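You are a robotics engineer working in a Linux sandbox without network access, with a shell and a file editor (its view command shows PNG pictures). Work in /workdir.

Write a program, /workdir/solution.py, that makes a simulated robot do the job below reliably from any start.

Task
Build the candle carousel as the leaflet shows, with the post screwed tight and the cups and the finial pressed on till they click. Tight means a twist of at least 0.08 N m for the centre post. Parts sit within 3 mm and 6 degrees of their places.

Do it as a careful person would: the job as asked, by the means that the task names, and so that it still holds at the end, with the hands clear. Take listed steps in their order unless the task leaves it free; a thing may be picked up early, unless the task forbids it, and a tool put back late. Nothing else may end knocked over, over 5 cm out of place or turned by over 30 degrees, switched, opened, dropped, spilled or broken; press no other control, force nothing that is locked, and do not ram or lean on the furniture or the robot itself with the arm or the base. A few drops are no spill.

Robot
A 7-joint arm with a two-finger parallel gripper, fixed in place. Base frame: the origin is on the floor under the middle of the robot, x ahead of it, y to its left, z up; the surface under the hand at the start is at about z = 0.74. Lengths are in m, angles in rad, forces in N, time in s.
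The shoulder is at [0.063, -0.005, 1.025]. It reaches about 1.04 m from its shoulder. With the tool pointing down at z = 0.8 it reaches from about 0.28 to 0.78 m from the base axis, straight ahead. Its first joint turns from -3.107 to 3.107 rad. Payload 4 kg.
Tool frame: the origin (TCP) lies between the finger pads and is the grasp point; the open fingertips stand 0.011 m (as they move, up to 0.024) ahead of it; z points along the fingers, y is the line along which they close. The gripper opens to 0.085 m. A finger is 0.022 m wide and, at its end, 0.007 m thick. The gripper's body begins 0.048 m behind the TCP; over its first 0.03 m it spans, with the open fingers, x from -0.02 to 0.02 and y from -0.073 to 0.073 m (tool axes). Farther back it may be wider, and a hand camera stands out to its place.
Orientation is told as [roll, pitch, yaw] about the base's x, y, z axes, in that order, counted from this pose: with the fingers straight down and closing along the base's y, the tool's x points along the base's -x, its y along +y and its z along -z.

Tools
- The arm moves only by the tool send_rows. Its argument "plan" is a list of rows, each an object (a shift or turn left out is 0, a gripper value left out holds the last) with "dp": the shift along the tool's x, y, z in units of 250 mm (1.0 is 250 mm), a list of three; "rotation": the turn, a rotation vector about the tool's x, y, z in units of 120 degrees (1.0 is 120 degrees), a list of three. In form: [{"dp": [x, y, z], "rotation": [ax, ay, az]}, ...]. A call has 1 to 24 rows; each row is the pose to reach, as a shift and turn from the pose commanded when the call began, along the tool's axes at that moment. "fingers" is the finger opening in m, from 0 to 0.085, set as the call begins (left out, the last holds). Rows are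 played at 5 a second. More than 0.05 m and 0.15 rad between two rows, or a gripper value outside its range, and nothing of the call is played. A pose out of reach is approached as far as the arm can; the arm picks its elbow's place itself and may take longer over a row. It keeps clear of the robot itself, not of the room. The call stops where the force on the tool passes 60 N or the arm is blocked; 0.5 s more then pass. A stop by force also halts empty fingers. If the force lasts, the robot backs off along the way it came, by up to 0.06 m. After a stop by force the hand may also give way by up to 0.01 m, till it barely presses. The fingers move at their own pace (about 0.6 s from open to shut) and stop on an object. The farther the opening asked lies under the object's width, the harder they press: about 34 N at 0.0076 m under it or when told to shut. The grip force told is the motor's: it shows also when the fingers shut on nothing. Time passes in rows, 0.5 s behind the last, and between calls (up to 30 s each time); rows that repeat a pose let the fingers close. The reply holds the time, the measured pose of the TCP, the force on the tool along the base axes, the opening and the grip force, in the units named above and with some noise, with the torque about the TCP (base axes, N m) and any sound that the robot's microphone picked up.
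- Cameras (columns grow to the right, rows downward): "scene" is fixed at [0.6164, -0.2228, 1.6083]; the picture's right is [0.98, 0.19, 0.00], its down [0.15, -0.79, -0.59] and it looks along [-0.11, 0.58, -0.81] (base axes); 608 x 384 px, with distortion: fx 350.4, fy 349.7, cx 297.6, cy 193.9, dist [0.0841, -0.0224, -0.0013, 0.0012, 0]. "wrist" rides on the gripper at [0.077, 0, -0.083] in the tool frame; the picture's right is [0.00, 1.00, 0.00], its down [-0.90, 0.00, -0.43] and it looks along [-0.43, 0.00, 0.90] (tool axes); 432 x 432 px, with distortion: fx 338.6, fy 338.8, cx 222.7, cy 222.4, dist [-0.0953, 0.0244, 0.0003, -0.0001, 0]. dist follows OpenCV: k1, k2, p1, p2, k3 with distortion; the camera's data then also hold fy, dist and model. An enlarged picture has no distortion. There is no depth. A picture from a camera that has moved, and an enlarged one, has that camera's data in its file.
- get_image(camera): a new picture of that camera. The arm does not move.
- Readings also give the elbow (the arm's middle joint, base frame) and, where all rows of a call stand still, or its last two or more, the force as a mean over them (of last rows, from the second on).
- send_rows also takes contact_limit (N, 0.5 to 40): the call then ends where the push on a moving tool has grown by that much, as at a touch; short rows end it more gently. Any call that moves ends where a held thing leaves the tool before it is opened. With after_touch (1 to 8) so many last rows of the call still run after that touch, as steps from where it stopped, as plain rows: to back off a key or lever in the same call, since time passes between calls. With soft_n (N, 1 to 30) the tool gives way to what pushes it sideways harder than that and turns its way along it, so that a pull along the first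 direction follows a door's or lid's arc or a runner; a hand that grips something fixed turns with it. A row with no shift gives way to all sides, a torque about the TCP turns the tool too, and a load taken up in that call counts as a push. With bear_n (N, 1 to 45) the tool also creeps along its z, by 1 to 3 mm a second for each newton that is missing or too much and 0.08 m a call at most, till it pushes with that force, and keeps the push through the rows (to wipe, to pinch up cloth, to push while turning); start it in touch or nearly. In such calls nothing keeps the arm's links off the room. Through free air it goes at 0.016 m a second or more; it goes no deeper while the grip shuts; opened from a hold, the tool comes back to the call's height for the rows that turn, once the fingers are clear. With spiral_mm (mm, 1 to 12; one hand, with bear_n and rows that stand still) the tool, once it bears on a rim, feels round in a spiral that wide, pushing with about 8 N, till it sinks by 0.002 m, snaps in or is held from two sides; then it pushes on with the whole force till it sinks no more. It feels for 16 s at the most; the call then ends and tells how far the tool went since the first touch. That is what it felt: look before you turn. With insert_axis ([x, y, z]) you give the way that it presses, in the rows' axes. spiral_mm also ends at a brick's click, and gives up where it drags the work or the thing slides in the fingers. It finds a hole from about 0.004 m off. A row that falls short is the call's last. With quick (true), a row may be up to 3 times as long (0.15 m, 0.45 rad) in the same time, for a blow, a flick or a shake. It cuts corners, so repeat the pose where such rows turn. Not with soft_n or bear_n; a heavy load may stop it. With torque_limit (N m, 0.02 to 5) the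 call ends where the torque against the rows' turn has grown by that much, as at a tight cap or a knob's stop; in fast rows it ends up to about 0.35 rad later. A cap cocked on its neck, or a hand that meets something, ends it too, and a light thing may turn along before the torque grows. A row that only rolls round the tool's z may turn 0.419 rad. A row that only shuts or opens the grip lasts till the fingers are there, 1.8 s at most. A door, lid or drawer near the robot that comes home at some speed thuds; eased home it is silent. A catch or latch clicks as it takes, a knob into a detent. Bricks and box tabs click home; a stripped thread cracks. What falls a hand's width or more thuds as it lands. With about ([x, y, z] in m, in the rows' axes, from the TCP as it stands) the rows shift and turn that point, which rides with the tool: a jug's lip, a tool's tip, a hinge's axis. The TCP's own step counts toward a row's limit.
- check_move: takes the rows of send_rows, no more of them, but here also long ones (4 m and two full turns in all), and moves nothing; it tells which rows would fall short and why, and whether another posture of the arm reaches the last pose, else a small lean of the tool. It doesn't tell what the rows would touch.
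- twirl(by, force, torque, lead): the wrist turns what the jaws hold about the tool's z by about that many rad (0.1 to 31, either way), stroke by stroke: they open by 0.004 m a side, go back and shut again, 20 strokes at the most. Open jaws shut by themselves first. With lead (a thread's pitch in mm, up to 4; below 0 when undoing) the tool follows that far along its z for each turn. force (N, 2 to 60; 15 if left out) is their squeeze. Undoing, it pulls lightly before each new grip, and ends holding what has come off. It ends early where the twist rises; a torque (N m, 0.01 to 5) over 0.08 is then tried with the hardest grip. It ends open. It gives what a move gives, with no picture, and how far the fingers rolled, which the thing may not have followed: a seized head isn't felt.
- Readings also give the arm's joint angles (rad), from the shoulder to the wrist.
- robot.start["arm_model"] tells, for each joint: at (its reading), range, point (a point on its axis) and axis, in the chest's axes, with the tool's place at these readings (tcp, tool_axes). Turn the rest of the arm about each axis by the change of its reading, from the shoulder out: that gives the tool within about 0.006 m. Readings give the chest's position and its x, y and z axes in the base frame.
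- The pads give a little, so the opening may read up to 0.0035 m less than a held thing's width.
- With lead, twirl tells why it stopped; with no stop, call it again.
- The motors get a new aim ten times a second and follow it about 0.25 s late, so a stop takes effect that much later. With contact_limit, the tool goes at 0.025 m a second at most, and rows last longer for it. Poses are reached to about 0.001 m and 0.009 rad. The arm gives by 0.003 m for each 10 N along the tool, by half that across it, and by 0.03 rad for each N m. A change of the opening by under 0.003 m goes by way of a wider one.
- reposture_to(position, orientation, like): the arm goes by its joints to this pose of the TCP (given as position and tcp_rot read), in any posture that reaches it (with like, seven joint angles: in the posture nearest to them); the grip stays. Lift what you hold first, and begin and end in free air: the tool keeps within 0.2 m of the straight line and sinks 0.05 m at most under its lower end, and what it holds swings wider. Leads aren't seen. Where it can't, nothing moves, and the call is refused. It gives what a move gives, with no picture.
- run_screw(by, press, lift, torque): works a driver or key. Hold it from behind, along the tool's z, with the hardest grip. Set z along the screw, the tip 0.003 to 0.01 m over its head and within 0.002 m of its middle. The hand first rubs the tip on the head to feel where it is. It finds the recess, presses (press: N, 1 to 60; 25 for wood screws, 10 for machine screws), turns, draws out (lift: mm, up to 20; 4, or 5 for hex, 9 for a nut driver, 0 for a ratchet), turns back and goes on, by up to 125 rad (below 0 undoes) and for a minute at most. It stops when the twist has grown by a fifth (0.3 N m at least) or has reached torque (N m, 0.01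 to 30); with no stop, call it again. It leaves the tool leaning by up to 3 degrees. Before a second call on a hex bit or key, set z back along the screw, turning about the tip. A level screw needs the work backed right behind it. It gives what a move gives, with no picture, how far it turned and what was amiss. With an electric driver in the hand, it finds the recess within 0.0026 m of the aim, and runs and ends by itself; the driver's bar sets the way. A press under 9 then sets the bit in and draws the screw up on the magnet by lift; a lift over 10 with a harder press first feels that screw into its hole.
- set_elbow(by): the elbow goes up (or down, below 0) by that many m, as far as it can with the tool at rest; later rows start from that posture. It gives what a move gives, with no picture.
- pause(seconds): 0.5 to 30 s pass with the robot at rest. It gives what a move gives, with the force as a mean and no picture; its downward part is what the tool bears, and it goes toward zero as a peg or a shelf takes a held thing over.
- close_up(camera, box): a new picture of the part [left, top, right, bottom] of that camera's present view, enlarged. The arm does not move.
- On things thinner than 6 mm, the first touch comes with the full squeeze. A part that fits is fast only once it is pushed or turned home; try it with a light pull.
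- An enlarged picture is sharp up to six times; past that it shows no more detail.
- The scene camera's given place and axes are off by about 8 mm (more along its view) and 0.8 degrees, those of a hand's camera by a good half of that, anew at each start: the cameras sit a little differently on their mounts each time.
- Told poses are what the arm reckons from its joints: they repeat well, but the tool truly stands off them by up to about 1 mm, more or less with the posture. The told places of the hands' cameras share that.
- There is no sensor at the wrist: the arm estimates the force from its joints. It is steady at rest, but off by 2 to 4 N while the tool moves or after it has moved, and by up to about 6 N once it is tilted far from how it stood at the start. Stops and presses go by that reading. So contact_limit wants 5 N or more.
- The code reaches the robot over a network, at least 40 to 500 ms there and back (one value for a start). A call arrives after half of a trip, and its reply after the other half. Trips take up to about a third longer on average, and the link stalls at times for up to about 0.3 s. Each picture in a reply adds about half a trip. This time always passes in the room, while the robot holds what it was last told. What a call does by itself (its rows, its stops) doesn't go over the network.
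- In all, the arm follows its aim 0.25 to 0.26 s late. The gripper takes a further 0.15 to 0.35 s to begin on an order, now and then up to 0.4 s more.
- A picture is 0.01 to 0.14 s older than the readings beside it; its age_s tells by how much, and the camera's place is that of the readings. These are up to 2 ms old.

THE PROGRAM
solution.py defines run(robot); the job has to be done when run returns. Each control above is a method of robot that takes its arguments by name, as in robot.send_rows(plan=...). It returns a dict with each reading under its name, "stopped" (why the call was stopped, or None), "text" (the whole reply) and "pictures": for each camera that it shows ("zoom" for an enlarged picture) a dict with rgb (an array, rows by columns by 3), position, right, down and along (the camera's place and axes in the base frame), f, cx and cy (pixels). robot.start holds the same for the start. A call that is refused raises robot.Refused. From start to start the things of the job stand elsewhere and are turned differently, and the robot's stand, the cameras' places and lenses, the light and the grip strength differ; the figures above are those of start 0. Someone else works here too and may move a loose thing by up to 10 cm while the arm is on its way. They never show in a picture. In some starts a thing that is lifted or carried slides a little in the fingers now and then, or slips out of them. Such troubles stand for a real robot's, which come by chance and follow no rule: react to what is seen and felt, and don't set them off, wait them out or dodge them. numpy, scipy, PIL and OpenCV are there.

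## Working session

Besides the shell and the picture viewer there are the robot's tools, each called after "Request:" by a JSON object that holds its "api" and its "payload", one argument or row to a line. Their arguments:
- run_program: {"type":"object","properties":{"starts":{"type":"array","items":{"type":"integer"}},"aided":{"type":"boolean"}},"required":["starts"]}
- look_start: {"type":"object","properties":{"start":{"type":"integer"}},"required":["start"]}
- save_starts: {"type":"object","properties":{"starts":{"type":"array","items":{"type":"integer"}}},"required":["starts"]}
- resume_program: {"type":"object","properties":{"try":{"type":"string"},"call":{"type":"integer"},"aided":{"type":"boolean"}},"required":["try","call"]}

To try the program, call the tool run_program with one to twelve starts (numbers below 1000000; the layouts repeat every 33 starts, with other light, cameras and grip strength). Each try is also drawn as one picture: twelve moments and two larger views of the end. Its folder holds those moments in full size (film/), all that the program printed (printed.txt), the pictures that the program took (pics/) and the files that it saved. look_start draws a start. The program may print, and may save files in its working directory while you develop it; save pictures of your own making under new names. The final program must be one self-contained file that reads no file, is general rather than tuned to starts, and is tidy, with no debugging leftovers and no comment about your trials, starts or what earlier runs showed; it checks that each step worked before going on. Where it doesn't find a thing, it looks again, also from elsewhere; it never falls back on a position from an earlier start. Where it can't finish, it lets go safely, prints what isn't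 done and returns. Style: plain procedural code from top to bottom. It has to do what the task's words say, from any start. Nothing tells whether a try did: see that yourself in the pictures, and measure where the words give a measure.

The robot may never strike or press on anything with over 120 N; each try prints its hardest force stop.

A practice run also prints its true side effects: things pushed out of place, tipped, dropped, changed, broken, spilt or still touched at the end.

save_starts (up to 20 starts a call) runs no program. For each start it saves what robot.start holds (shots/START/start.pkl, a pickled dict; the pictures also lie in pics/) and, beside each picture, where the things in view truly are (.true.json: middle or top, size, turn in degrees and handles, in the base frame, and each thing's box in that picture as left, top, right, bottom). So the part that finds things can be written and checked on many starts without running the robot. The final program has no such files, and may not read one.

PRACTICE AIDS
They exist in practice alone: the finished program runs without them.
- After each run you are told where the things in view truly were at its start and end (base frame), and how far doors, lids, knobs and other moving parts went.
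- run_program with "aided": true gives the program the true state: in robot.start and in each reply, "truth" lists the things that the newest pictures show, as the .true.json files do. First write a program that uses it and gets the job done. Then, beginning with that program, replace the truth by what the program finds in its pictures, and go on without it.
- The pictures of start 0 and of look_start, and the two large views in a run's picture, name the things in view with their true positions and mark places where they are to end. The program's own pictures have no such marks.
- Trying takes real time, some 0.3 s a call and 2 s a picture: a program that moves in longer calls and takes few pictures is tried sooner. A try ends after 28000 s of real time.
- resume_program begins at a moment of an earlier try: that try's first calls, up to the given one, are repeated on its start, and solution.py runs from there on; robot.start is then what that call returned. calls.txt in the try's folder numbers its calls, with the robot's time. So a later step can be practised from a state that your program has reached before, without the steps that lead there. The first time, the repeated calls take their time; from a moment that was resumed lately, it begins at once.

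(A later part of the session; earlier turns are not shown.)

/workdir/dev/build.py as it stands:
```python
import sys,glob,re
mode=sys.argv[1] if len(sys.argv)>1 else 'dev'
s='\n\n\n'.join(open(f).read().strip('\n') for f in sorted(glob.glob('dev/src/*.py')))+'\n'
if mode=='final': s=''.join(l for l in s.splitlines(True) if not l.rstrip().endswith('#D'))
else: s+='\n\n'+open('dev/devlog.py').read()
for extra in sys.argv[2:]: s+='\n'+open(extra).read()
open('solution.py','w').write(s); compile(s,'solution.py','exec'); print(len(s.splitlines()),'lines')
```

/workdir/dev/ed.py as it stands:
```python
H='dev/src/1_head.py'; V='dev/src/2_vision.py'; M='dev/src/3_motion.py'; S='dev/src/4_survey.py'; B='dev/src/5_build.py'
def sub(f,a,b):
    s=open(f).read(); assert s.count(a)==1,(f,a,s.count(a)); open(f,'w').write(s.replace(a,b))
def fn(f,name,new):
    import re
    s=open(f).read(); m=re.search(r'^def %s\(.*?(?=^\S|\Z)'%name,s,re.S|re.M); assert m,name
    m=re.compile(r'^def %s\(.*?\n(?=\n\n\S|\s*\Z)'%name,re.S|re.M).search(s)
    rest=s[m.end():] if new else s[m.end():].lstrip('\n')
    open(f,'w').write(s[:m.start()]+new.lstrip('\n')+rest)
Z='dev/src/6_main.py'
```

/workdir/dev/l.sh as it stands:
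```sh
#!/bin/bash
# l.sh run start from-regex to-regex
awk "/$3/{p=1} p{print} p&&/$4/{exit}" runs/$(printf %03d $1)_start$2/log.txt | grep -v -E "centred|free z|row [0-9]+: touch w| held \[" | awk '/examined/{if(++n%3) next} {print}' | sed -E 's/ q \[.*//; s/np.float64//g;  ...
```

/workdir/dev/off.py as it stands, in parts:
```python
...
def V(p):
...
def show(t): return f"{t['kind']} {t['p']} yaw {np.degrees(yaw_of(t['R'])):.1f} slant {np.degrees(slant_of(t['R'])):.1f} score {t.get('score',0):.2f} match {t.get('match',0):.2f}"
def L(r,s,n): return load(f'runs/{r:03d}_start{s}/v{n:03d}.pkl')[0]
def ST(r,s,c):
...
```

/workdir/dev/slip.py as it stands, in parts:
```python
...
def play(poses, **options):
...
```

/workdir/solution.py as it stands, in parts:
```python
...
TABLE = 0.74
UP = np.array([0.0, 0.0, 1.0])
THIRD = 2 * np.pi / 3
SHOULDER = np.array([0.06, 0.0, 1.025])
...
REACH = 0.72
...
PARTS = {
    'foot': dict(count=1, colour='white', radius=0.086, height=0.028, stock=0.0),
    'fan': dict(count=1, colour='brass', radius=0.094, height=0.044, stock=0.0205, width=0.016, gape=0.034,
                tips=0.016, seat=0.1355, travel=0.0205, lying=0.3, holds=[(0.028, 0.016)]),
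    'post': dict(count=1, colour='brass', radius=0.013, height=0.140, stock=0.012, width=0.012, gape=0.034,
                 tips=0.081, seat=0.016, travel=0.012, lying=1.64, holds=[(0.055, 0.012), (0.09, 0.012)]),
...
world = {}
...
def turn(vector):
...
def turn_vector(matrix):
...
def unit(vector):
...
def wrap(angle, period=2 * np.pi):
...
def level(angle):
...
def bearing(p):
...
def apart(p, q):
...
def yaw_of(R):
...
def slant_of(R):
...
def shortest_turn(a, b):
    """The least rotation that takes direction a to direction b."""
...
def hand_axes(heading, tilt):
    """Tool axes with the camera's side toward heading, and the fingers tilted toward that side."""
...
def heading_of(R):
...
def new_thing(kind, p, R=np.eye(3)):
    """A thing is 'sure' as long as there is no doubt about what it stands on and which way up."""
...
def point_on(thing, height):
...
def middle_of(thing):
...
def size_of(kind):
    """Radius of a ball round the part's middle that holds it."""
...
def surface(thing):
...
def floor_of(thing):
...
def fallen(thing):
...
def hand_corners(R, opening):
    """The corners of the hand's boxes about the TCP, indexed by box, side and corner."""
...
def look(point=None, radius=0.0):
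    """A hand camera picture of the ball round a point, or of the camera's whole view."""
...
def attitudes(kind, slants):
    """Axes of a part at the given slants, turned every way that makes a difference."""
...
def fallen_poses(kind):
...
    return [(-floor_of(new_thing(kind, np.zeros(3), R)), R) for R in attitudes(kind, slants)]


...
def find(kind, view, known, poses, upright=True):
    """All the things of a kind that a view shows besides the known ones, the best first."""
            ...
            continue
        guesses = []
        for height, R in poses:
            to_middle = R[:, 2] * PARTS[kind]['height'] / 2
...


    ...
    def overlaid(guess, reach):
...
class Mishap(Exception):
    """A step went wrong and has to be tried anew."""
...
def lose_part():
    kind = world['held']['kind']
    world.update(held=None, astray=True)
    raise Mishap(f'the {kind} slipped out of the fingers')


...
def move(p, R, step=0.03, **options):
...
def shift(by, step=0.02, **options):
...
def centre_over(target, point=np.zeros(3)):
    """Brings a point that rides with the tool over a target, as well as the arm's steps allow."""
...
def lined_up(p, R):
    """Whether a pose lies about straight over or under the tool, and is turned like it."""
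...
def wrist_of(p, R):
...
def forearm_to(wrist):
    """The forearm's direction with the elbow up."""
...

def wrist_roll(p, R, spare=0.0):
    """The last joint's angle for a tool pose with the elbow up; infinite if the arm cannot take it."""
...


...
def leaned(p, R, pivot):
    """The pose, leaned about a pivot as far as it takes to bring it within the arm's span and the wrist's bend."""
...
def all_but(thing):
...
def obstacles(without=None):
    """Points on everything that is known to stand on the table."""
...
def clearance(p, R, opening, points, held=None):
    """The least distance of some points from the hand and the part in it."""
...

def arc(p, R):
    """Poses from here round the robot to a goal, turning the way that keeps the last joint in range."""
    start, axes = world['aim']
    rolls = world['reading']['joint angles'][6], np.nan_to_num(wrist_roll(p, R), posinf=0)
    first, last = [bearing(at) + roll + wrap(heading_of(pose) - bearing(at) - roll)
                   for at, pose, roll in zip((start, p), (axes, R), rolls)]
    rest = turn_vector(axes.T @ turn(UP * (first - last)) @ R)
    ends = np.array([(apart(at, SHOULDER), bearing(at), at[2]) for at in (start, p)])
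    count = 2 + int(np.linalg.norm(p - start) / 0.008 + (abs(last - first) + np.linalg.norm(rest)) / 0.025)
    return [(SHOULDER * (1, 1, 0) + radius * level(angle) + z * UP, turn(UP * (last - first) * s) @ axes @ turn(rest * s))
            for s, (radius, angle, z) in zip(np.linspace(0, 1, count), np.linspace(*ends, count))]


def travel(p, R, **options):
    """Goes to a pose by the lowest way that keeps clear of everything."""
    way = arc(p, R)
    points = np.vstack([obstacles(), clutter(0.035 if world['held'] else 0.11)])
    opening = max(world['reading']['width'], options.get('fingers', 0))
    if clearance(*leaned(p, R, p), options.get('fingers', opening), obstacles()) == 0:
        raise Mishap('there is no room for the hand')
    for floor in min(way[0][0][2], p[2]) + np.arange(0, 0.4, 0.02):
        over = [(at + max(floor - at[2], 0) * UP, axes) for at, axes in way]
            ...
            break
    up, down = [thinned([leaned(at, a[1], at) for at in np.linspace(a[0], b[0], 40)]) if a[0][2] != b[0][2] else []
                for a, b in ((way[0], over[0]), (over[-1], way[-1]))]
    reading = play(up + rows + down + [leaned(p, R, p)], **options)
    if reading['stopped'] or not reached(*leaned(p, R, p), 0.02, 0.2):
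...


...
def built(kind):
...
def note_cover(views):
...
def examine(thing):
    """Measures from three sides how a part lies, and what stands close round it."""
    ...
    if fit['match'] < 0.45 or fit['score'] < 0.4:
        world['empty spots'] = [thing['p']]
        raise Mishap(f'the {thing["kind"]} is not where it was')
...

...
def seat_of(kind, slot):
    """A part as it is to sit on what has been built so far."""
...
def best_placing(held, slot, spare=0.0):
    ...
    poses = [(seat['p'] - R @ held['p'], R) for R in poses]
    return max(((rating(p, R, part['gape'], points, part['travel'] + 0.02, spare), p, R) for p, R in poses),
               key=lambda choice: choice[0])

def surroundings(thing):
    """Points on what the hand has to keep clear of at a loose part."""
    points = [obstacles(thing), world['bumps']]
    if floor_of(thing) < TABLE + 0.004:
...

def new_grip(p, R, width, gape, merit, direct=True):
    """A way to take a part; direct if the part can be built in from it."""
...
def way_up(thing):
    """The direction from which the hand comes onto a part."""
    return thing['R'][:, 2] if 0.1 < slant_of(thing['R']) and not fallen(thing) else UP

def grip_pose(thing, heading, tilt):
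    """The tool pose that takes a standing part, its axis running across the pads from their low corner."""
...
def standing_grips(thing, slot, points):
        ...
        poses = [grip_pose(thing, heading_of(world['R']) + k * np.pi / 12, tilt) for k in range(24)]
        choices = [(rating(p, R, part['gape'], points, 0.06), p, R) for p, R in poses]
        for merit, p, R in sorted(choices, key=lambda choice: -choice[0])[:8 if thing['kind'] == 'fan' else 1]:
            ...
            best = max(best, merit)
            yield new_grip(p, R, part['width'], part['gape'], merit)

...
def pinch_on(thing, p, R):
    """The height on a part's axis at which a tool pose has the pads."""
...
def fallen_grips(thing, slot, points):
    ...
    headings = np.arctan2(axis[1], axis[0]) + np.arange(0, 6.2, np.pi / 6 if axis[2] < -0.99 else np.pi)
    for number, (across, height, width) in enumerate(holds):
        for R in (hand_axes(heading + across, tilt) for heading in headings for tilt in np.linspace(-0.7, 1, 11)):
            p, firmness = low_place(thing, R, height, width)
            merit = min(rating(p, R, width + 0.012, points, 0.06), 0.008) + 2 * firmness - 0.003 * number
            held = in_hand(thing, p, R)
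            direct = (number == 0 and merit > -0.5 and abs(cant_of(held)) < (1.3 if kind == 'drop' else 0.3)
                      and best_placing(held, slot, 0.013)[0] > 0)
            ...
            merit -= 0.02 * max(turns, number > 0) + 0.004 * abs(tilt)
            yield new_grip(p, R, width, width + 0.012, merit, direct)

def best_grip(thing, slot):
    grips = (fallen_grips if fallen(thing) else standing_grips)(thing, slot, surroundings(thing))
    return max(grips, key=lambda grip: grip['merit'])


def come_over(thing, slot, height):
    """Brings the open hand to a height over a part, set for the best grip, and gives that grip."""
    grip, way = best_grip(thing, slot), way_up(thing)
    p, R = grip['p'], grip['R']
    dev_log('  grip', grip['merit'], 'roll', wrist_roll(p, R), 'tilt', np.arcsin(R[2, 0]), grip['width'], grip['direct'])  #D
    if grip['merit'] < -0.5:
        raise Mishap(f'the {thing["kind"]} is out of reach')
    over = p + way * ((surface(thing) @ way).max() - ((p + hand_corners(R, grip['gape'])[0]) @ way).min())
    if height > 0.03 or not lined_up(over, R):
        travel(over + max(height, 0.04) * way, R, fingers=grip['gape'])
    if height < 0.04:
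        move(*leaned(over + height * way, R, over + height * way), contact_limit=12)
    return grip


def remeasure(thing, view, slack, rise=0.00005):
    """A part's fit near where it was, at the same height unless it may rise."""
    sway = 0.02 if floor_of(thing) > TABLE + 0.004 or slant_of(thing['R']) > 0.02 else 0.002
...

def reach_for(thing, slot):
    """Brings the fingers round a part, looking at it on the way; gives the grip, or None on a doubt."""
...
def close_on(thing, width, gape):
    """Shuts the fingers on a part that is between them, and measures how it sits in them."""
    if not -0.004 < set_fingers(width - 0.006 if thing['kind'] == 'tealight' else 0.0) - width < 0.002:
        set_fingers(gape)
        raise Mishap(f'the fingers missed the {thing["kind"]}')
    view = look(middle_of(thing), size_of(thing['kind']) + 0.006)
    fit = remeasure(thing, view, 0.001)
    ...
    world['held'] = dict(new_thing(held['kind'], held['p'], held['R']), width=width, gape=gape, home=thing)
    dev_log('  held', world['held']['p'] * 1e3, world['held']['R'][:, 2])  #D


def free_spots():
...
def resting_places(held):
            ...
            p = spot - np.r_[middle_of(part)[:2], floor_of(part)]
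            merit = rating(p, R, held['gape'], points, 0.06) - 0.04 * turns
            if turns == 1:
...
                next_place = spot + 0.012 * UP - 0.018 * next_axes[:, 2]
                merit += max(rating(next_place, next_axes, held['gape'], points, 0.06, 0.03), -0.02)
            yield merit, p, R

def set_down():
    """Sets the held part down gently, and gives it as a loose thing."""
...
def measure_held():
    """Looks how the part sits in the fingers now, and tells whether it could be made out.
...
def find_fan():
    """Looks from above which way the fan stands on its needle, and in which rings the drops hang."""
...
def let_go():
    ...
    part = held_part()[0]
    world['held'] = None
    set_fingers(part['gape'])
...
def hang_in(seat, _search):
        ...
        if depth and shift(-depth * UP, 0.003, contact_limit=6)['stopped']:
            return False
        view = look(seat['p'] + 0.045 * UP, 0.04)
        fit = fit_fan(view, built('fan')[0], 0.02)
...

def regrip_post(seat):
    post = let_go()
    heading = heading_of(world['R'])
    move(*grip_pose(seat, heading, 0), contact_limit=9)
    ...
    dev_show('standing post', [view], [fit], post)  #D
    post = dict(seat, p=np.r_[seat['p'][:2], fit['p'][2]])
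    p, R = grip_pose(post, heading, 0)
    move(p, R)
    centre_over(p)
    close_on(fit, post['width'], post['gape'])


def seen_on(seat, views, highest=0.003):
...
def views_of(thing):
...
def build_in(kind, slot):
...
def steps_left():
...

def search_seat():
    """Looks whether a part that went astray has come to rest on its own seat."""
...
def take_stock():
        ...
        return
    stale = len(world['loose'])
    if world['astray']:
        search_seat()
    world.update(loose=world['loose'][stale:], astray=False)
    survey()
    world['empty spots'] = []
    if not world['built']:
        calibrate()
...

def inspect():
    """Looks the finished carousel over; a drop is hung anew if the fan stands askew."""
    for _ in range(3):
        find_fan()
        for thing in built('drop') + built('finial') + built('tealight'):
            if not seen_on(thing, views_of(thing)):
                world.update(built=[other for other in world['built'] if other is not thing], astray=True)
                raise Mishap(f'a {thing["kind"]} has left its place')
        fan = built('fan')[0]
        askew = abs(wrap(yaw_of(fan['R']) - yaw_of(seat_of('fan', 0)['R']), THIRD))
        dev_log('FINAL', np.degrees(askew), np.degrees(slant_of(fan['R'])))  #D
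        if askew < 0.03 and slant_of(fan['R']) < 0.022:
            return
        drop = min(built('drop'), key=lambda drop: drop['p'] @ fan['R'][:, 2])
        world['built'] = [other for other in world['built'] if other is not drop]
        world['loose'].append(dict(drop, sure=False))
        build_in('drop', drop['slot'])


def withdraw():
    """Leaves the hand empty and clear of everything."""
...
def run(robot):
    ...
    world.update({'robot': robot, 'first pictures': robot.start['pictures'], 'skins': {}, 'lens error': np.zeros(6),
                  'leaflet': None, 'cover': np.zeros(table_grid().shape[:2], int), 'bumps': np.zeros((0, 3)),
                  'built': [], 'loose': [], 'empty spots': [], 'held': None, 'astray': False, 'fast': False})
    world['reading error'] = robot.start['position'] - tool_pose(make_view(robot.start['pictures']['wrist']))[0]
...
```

```bash
cd /workdir && cp -r dev/src dev/src_v18 && cat > tmp/e.py <<'E'
exec(open('dev/ed.py').read())
# wrist model and paths
fn(M,'wrist_roll','''
def wrist_angles(p, R):
    """The forearm's twist, the wrist's bend and the hand's roll for a tool pose with the elbow up."""
    wrist = wrist_of(p, R)
    forearm = forearm_to(wrist)
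    hinge = unit(np.cross(forearm, R[:, 2]))
    twist, bend = np.arccos(np.clip([hinge @ level(bearing(wrist) + np.pi / 2), forearm @ R[:, 2]], -1, 1))
    return twist, bend, np.arctan2(hinge @ R[:, 0], -hinge @ R[:, 1])


def wrist_roll(p, R, spare=0.0):
    """The last joint's angle for a tool pose; infinite if the arm cannot take the pose."""
    twist, bend, roll = wrist_angles(p, R)
    span = np.linalg.norm(wrist_of(p, R) - SHOULDER)
    possible = 0.27 + spare < span < REACH - spare and 0.25 + 3 * spare < bend < 1.9 - 3 * spare and twist < 2.2
    return roll if possible else np.inf
''')
fn(M,'arc','''
def arc(p, R):
    """Poses from here round the robot to a goal, turning the way that keeps the last joint in range.

    Where the wrist would flip over, the fingers are turned straight down for the middle of the way.
    """
    start, axes = world['aim']
    rolls = world['reading']['joint angles'][6], np.nan_to_num(wrist_roll(p, R), posinf=0)
    first, last = [bearing(at) + roll + wrap(heading_of(pose) - bearing(at) - roll)
                   for at, pose, roll in zip((start, p), (axes, R), rolls)]
    rest = turn_vector(axes.T @ turn(UP * (first - last)) @ R)
    ends = np.array([(apart(at, SHOULDER), bearing(at), at[2]) for at in (start, p)])
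    shares = np.linspace(0, 1, 300)
    way = [(SHOULDER * (1, 1, 0) + radius * level(angle) + z * UP, turn(UP * (last - first) * s) @ axes @ turn(rest * s))
           for s, (radius, angle, z) in zip(shares, np.linspace(*ends, len(shares)))]
    if max(wrist_angles(*pose)[0] for pose in way[::3]) < 2.3:
        return way
    dev_log('  righted way')  #D
    return [(at, turn(min(1, 5 * s, 5 - 5 * s) * turn_vector(shortest_turn(pose[:, 2], -UP))) @ pose)
            for s, (at, pose) in zip(shares, way)]
''')
sub(M,"""    if clearance(*leaned(p, R, p), options.get('fingers', opening), obstacles()) == 0:
        raise Mishap('there is no room for the hand')
""","")
sub(M,"""    reading = play(up + rows + down""","""    if any(clearance(*pose, options.get('fingers', opening), obstacles()) == 0 for pose in down):
        raise Mishap('there is no room for the hand')
    reading = play(up + rows + down""")
sub(M,"for at in np.linspace(a[0], b[0], 40)]) if a[0][2] != b[0][2] else []\n                for a, b","for at in np.linspace(a[0], b[0], 60)], 0.035)\n                if a[0][2] != b[0][2] else [] for a, b")
# grips
fn(B,'rating','''
def rating(p, R, opening, points, back=0.06 * UP, spare=0.0):
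    """How good a pose is to come to from a place farther back: room for the hand, and a wrist far from its stops."""
    roll = max(abs(wrist_roll(at, R, spare)) for at in (p, p + back))
    if roll > 2.6 - 8 * spare or p[2] + hand_corners(R, opening)[2:, ..., 2].min() < TABLE + 0.012:
        return -1.0
    places = [*np.linspace(p, p + back, 2 + int(np.linalg.norm(back) / 0.035)), p + back + 0.05 * UP]
    room = min(clearance(at, R, opening, points) for at in places)
    change = abs(wrap(heading_of(R) - heading_of(world['R'])))
    return min(room, 0.016) - 0.1 * (room < 0.0005) - 0.0005 * roll - 0.0007 * change
''')
sub(B,"""    return max(((rating(p, R, part['gape'], points, part['travel'] + 0.02, spare), p, R) for p, R in poses),
""","""    return max(((rating(p, R, part['gape'], points, (part['travel'] + 0.02) * UP, spare), p, R) for p, R in poses),
""")
sub(B,"points = [obstacles(thing), world['bumps']]","points = [obstacles(thing)]")
sub(Z,", 'bumps': np.zeros((0, 3)),",",")
fn(B,'new_grip','''
def new_grip(p, R, back, width, gape, merit, direct=True):
    """A way to take a part: back is the way off with it, and direct tells that it can be built in so."""
    return dict(p=p, R=R, back=back, width=width, gape=gape, merit=merit, direct=direct)
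''')
sub(B,'''"""The direction from which the hand comes onto a part."""
    return thing['R'][:, 2] if 0.1 < slant_of(thing['R']) and not fallen(thing) else UP''','''"""The direction from which the hand comes onto a standing part."""
    return thing['R'][:, 2] if slant_of(thing['R']) > 0.1 else UP''')
sub(B,"rating(p, R, part['gape'], points, 0.06), p, R)","rating(p, R, part['gape'], points), p, R)")
sub(B,"new_grip(p, R, part['width'], part['gape'], merit)","new_grip(p, R, 0.04 * way_up(thing), part['width'], part['gape'], merit)")
sub(B,"""            merit = min(rating(p, R, width + 0.012, points, 0.06), 0.008) + 2 * firmness - 0.003 * number
""","""            overhung = rating(p, R, width + 0.012, tall, 0.1 * UP) < 0
            back = -0.11 * R[:, 2] if overhung else 0.04 * UP
            if overhung and rating(p, R, width + 0.012, tall, back) < 0:
                continue
            merit = min(rating(p, R, width + 0.012, points, back), 0.008) + 2 * firmness - 0.003 * number
""")
sub(B,"""    for number, (across, height, width) in enumerate(holds):
""","""    tall = points[points[:, 2] > TABLE + 0.06]
    for number, (across, height, width) in enumerate(holds):
""")
sub(B,"""            direct = (number == 0 and merit > -0.5 and abs(""","""            direct = (number == 0 and abs(""")
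sub(B,"new_grip(p, R, width, width + 0.012, merit, direct)","new_grip(p, R, back, width, width + 0.012, merit, direct)")
sub(B,"return max(grips, key=lambda grip: grip['merit'])","return max(grips, key=lambda grip: grip['merit'], default=dict(merit=-1.0))")
fn(B,'come_over','''
def come_over(thing, slot, height):
    """Brings the open hand to a height over a part, set for the best grip, and gives that grip."""
    grip = best_grip(thing, slot)
    if grip['merit'] < -0.5:
        raise Mishap(f'the {thing["kind"]} is out of reach')
    p, R, way = grip['p'], grip['R'], unit(grip['back'])
    dev_log('  grip', grip['merit'], 'roll', wrist_roll(p, R), 'tilt', np.arcsin(R[2, 0]), grip['width'], grip['direct'], grip['back'])  #D
    over = p + way * ((surface(thing) @ way).max() - ((p + hand_corners(R, grip['gape'])[0]) @ way).min())
    if height > 0.03:
        travel(over + height * way, R, fingers=grip['gape'])
        return grip
    if not lined_up(over, R) or fallen(thing):
        travel(over + grip['back'], R, fingers=grip['gape'])
    move(*leaned(over + height * way, R, over + height * way), contact_limit=12)
    return grip
''')
fn(B,'reach_for','''
def still_there(thing, slot):
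    """Looks from well above whether a standing part is where it was."""
    come_over(thing, slot, 0.063)
    view = look()
    poses = [(thing['p'][2] - TABLE, R) for R in attitudes(thing['kind'], [0])]
    found = [fit for fit in find(thing['kind'], view, all_but(thing), poses) if apart(fit['p'], thing['p']) < 0.02]
    found += [fit for fit in [remeasure(thing, view, 0.003)] if fit['match'] > 0.8]
    dev_show('wide', [view], found[:1], thing)  #D
    if found:
        thing.update(found[0])
        note_cover([view])
    return bool(found)


def reach_round(thing, grip):
    """Measures a part from close by and brings the open fingers round it; tells whether that worked."""
    view = look(middle_of(thing), size_of(thing['kind']) + 0.008)
    fit = remeasure(thing, view, 0.003)
    free = remeasure(fit, view, 0.003, 0.01)
    dev_show('near', [view], [fit], thing)  #D
    dev_log('  free z', (free['p'][2] - fit['p'][2]) * 1e3, thing['kind'])  #D
    if fit['match'] < 0.55 or free['p'][2] - fit['p'][2] > 0.003 or free['match'] > fit['match'] + 0.25:
        return False
    pinch = pinch_on(thing, grip['p'], grip['R'])
    p, R, way = grip['p'] + point_on(fit, pinch) - point_on(thing, pinch), grip['R'], unit(grip['back'])
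    thing.update(fit)
    over = way * ((world['p'] - p) @ way - 0.004)
    move(p + over, R)
    centre_over(p + over)
    shift(way * ((p - world['aim'][0]) @ way), 0.005, contact_limit=9)
    arrived = (world['p'] - p) @ way < 0.0025
    if not arrived and 'beside' in thing:
        dev_log('PRINT bump', (world['p'] - p) @ way)  #D
        rake(thing)
    return arrived


def rake(thing):
    """Draws a part away from what it lies against, with the finger that has come down on that."""
    points, across = surroundings(thing), unit(world['R'][:, 1] * (1, 1, 0))
    points = points[points[:, 2] < TABLE + 0.06]
    way = max((across, -across), key=lambda way: apart(points.T, middle_of(thing) + 0.02 * way).min(initial=1.0))
    shift(0.003 * UP)
    shift(0.022 * way, 0.003, contact_limit=9)
''')
sub(B,'''"""Shuts the fingers on a part that is between them, and measures how it sits in them."""''','''"""Shuts the fingers on a part and measures how it sits in them; tells whether they have it."""''')
sub(B,"""        raise Mishap(f'the fingers missed the {thing["kind"]}')
""","""        return False
""")
sub(B,"""world['held']['R'][:, 2])  #D
""","""world['held']['R'][:, 2])  #D
    return True
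""")
sub(B,"""            merit = rating(p, R, held['gape'], points, 0.06) - 0.04 * turns
            if turns == 1:
                next_axes = hand_axes(np.arctan2(-part['R'][1, 2], -part['R'][0, 2]), 1.0)
                next_place = spot + 0.012 * UP - 0.018 * next_axes[:, 2]
                merit += max(rating(next_place, next_axes, held['gape'], points, 0.06, 0.03), -0.02)
""","""            merit = rating(p, R, held['gape'], points) - 0.04 * turns
            if turns == 1 and merit > -0.5:
                heading = np.arctan2(part['R'][1, 2], part['R'][0, 2])
                merit += max(-0.02, *(rating(spot + 0.012 * UP - 0.018 * axes[:, 2], axes, held['gape'], points,
                                             0.1 * UP, 0.03)
                                      for axes in (hand_axes(heading, -0.7), hand_axes(heading + np.pi, 1.0))))
""")
fn(B,'fetch','''
def take(thing, slot):
    """Grips and lifts a part, looking at it on the way; gives the grip, or None if that did not work."""
    if slant_of(thing['R']) <= 0.1 and not still_there(thing, slot):
        return None
    grip = come_over(thing, slot, 0.008)
    taken = reach_round(thing, grip) and close_on(thing, grip['width'], grip['gape'])
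    shift(grip['back'], 0.01 if floor_of(thing) > TABLE + 0.004 else 0.02)
    return grip if taken else None


def fetch(kind, slot):
    """Takes a part of the kind; one that has fallen over is set down handily first, if need be."""
    things = [thing for thing in world['loose'] if thing['kind'] == kind]
    if not things:
        world['empty spots'] = []
        raise Mishap(f'no {kind} is to be seen')
    thing = max(things, key=lambda thing: best_grip(thing, slot)['merit'] if thing['sure'] else 1)
    for _ in range(8):
        if not thing['sure']:
            examine(thing)
        grip = take(thing, slot)
        if grip is None:
            thing['sure'] = False
        elif grip['direct']:
            world['empty spots'] = []
            return
        else:
            measure_held()
            thing = set_down()
    raise Mishap(f'the {kind} cannot be taken')
''')
sub(S,"world['empty spots'] = [thing['p']]","world['empty spots'].append(thing['p'])")
sub(Z,"""    world['empty spots'] = []
""","")
sub(B,"""    post = dict(seat, p=np.r_[seat['p'][:2], fit['p'][2]])
    p, R = grip_pose(post, heading, 0)
""","""    p, R = grip_pose(dict(seat, p=np.r_[seat['p'][:2], fit['p'][2]]), heading, 0)
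""")
sub(B,"""    close_on(fit, post['width'], post['gape'])
""","""    if not close_on(fit, post['width'], post['gape']):
        raise Mishap('the fingers missed the post')
""")
sub(B,'''def regrip_post(seat):
''','''def regrip_post(seat):
    """Lets the post stand on the stud and takes it again, along the tool's axis."""
''')
# no 'astray' flag: the open seats are searched after every mishap
import re
for f in (B,):
    s=open(f).read(); open(f,'w').write(re.sub(r" *world\['astray'\] = True\n","",s))
sub(M,"world.update(held=None, astray=True)","world['held'] = None")
fn(Z,'search_seat','''
def search_seats():
    """Looks whether a part has come to rest on an open seat; one that does not sit right counts as loose."""
    steps = steps_left()
    for kind, slot in [step for step in steps if step[0] == steps[0][0]]:
        seat = seat_of(kind, slot)
        fit = seen_on(seat, views_of(seat), 0.01)
        holds = kind in ('tealight', 'fan', 'drop') or world['fast'] and (kind, slot) == steps[0]
        if fit and holds and fit['p'][2] < seat['p'][2] + (0.007 if kind == 'drop' else 0.0025):
            world['built'].append(seat)
        elif fit:
            world['loose'].append(dict(fit, sure=False))
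''')
sub(Z,"""    stale = len(world['loose'])
    if world['astray']:
        search_seat()
    world.update(loose=world['loose'][stale:], astray=False)
""","""    world['loose'] = []
    if world['built']:
        search_seats()
""")
sub(Z,", 'astray': False","")
fn(Z,'inspect','''
def inspect():
    """Looks the finished carousel over; the highest drop is hung anew if the fan stands askew or tipped."""
    for _ in range(3):
        find_fan()
        fits = []
        for thing in built('drop') + built('finial') + built('tealight'):
            fits.append(seen_on(thing, views_of(thing)))
            if not fits[-1]:
                world.update(built=[other for other in world['built'] if other is not thing], fast=True)
                raise Mishap(f'a {thing["kind"]} has left its place')
        fan = built('fan')[0]
        askew = abs(wrap(yaw_of(fan['R']) - yaw_of(seat_of('fan', 0)['R']), THIRD))
        dev_log('FINAL', np.degrees(askew), np.degrees(slant_of(fan['R'])))  #D
        if askew < 0.03 and slant_of(fan['R']) < 0.022:
            return
        drop, fit = min(zip(built('drop'), fits), key=lambda pair: pair[0]['p'] @ fan['R'][:, 2])
        world.update(built=[other for other in world['built'] if other is not drop], loose=[fit])
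        build_in('drop', drop['slot'])
''')
sub(V,"slants = {'fan': [0, 0.3], 'cup': [0.96, np.pi], 'tealight': [np.pi / 2, np.pi]}.get(kind, [PARTS[kind]['lying']])",
"""lying = PARTS[kind]['lying']
    slants = {'fan': [0, lying], 'post': [0, lying], 'cup': [0.96, np.pi], 'tealight': [lying, np.pi]}.get(kind, [lying])""")
sub(V,"""    guesses = []
    for slant in""","""    guesses = [overlaid(new_thing(kind, (middle[0], middle[1], TABLE + PARTS[kind]['stock'])), 0.005)]
    for slant in""")
E
python3 tmp/e.py && python3 dev/build.py dev dev/slip.py && grep -n "astray\|bumps\|reach_for" dev/src/*.py; python3 -m pyflakes solution.py 2>&1 | head; cat > tmp/a.py <<E
exec(open('dev/off.py').read())
import re
for tilt in (1.0,0.9,-0.7):
  print('tilt',tilt)
  for r in (.48,.56,.64):
    print(r,' '.join(f'{wrist_roll(np.array([.06+r,0,.76]),hand_axes(h,tilt)):4.1f}/{wrist_roll(np.array([.06+r,0,.86]),hand_axes(h,tilt)):3.1f}' for h in np.radians(np.arange(0,181,15))))
for s,c,n in ((33,550,202),(33,683,261),(36,595,None),(34,900,340)):
    if n is None: n=int(sorted(glob.glob(f'runs/024_start{s}/*mishap.jpg'))[-1].split('/v')[1][:3])
    ST(24,s,c); v=V(L(24,s,n))
    for x in [x for x in world['loose'] if 'beside' in x]:
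        t=time.time(); g=best_grip(x,1 if x['kind']=='drop' else 0); print(s,show(x),g['merit'],g.get('back'),g.get('width'),g.get('direct'),'R' in g and np.arcsin(g['R'][2,0]),time.time()-t)
E
python3 tmp/a.py; bash dev/l.sh 24 39 "FORCED SLIP tealight" "c316\] PRINT" | grep -E "tealight"
```

```text
1970 lines
python3.13: No module named pyflakes
tilt 1.0
0.48  inf/inf  inf/inf  inf/3.1 -3.1/2.9  2.9/2.7  2.8/2.6  2.7/2.5  2.6/2.5  2.6/2.5  inf/inf  inf/inf  inf/inf  inf/inf
0.56  inf/inf  inf/inf  inf/2.9  2.9/2.7  2.7/2.5  2.5/2.4  2.5/2.4  2.4/2.3  inf/inf  inf/inf  inf/inf  inf/inf  inf/inf
0.64  inf/inf  inf/inf  2.9/2.7  2.7/2.5  2.5/2.3  2.3/2.2  2.2/2.1  inf/inf  inf/inf  inf/inf  inf/inf  inf/inf  inf/inf
tilt 0.9
0.48  inf/inf  inf/inf  inf/3.0  3.1/2.8  2.9/2.6  2.7/2.5  2.6/2.5  2.6/2.5  2.6/2.6  2.7/inf  inf/inf  inf/inf  inf/inf
0.56  inf/inf  inf/inf  inf/2.8  2.8/2.5  2.6/2.4  2.5/2.3  2.4/2.3  2.4/2.3  2.4/inf  inf/inf  inf/inf  inf/inf  inf/inf
0.64  inf/inf  inf/inf  2.8/2.5  2.6/2.3  2.4/2.2  2.3/2.1  2.2/2.1  inf/inf  inf/inf  inf/inf  inf/inf  inf/inf  inf/inf
tilt -0.7
0.48 -0.0/inf  0.2/inf  0.3/0.4  0.4/0.5  0.5/0.6  0.6/0.7  0.6/0.8  0.6/0.8  0.5/0.8  0.3/0.7  inf/0.6  inf/inf  inf/inf
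0.56  inf/inf  inf/inf  inf/inf  0.6/inf  0.7/0.8  0.8/0.8  0.8/0.9  0.8/1.0  0.8/1.0  0.6/1.0  0.4/0.9  inf/inf  inf/inf
0.64  inf/inf  inf/inf  inf/inf  inf/inf  inf/inf  1.0/inf  1.0/1.1  1.0/1.2  1.0/1.2  0.9/1.3  0.8/1.3  inf/inf  inf/inf
33 drop [0.5699 0.565  0.7424] yaw -1.2 slant 84.6 score 0.82 match 0.88 -1.0 None None None False 0.07537412643432617
33 drop [0.5375 0.4574 0.7576] yaw 0.9 slant 84.8 score 0.62 match 0.90 0.005151538092981223 [-0.049  -0.0168  0.0971] 0.0144 True 0.49000000000000005 0.1900782585144043
36 finial [0.4985 0.2023 0.7607] yaw -2.0 slant 35.4 score 0.57 match 0.93 -1.0 None None None False 0.03173375129699707
34 finial [0.6505 0.3295 0.7488] yaw 6.5 slant 93.2 score 0.62 match 0.98 -0.10854334761365965 [0.   0.   0.04] 0.0196 False -0.020000000000000018 0.13236498832702637
c276 PRINT FORCED SLIP tealight 4 7
c277 PRINT Trying again: the tealight slipped out of the fingers
c283 v101 seated tealight [442.8 88.2 766.3] slant 1.4 sc 0.11 m 0.13 |T d [-12.3 6.4 -13.7] tilt 6 moved [ 2.46 -1.33 5.71] 1.4deg
c285 v102 seated tealight [443.8 87.7 767.4] slant 1.4 sc 0.20 m 0.29 |T d [-11.3 5.9 -12.6] tilt 6 moved [ 1.52 -0.73 4.62] 1.4deg
c287 v103 seated tealight [446.7 86.9 770.6] slant 3.6 sc 0.46 m 0.24 |T d [-8.7 4.5 -9.4] tilt 6 moved [1.54 0.18 1.45] 3.6deg
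c289 v104 seated tealight [444.7 86.2 769.9] slant 2.5 sc 0.39 m 0.16 |T d [-10.3 4.6 -10.1] tilt 6 moved [0.64 0.45 2.12] 2.5deg
c295 tealight [637.7 207.1 740. ] slant 0.0 sc 0.91 m 1.00 |T d [ 0.7 -0.9 -0. ] tilt 0
c295 tealight [612.1 76.3 740. ] slant 0.0 sc 0.83 m 1.00 |T d [ 1.1 -1.7 -0. ] tilt 0
c295 tealight [812.9 458.3 758.9] slant 89.1 sc 0.60 m 0.62 |T d [184.9 250.5 10. ] tilt 0
c309 tealight [637.7 207.1 740. ] slant 0.0 sc 0.91 m 1.00 |T d [ 0.7 -0.9 -0. ] tilt 0
c309 tealight [612.1 76.3 740. ] slant 0.0 sc 0.83 m 1.00 |T d [ 1.1 -1.7 -0. ] tilt 0
c309 tealight [812.9 458.3 758.9] slant 89.1 sc 0.60 m 0.62 |T d [184.9 250.5 10. ] tilt 0
c309 STEP tealight 0 cpu 106.0726
c316 v117 examined tealight [823.1 425.8 800.6] slant 135.8 sc 0.14 m 0.35 |T d [180.5 220.6 45.1] tilt 0 moved [-28.08 -19.28 -41.72] 128.9deg
c316 PRINT Trying again: the tealight is not where it was
```

```bash
cd /workdir; ls; ls dev dev/src; wc -l dev/src/*.py; ls runs | tail -30
```

```text
dev
pics
runs
shots
solution.py
start0
tmp
dev:
build.py
cal.py
cal2.py
cal3.py
cal4.py
cal5.py
cal6.py
col.py
devlog.py
e1.py
e2.py
e3.py
e4.py
e5.py
e6.py
e7.py
ed.py
handpic.py
l.sh
lib0.py
mont.py
off.py
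p.sh
pk.py
resume.py
s.sh
show.py
slip.py
src
src_v15
src_v16
src_v17
src_v18
t1.py
t2.py
t3.py
tab.py
vis0.py

dev/src:
1_head.py
2_vision.py
3_motion.py
4_survey.py
5_build.py
6_main.py
  221 dev/src/1_head.py
  496 dev/src/2_vision.py
  256 dev/src/3_motion.py
  167 dev/src/4_survey.py
  641 dev/src/5_build.py
  106 dev/src/6_main.py
 1887 total
016_start17
016_start19
016_start2
016_start4
016_start5
016_start7
016_start8
016_start9
017_start19
018_start35
018_start37
018_start38
018_start41
018_start45
018_start47
019_start37
020_start37
021_start37
022_start37
023_start37
024_start33
024_start34
024_start35
024_start36
024_start38
024_start39
024_start40
024_start41
024_start45
024_start47
```

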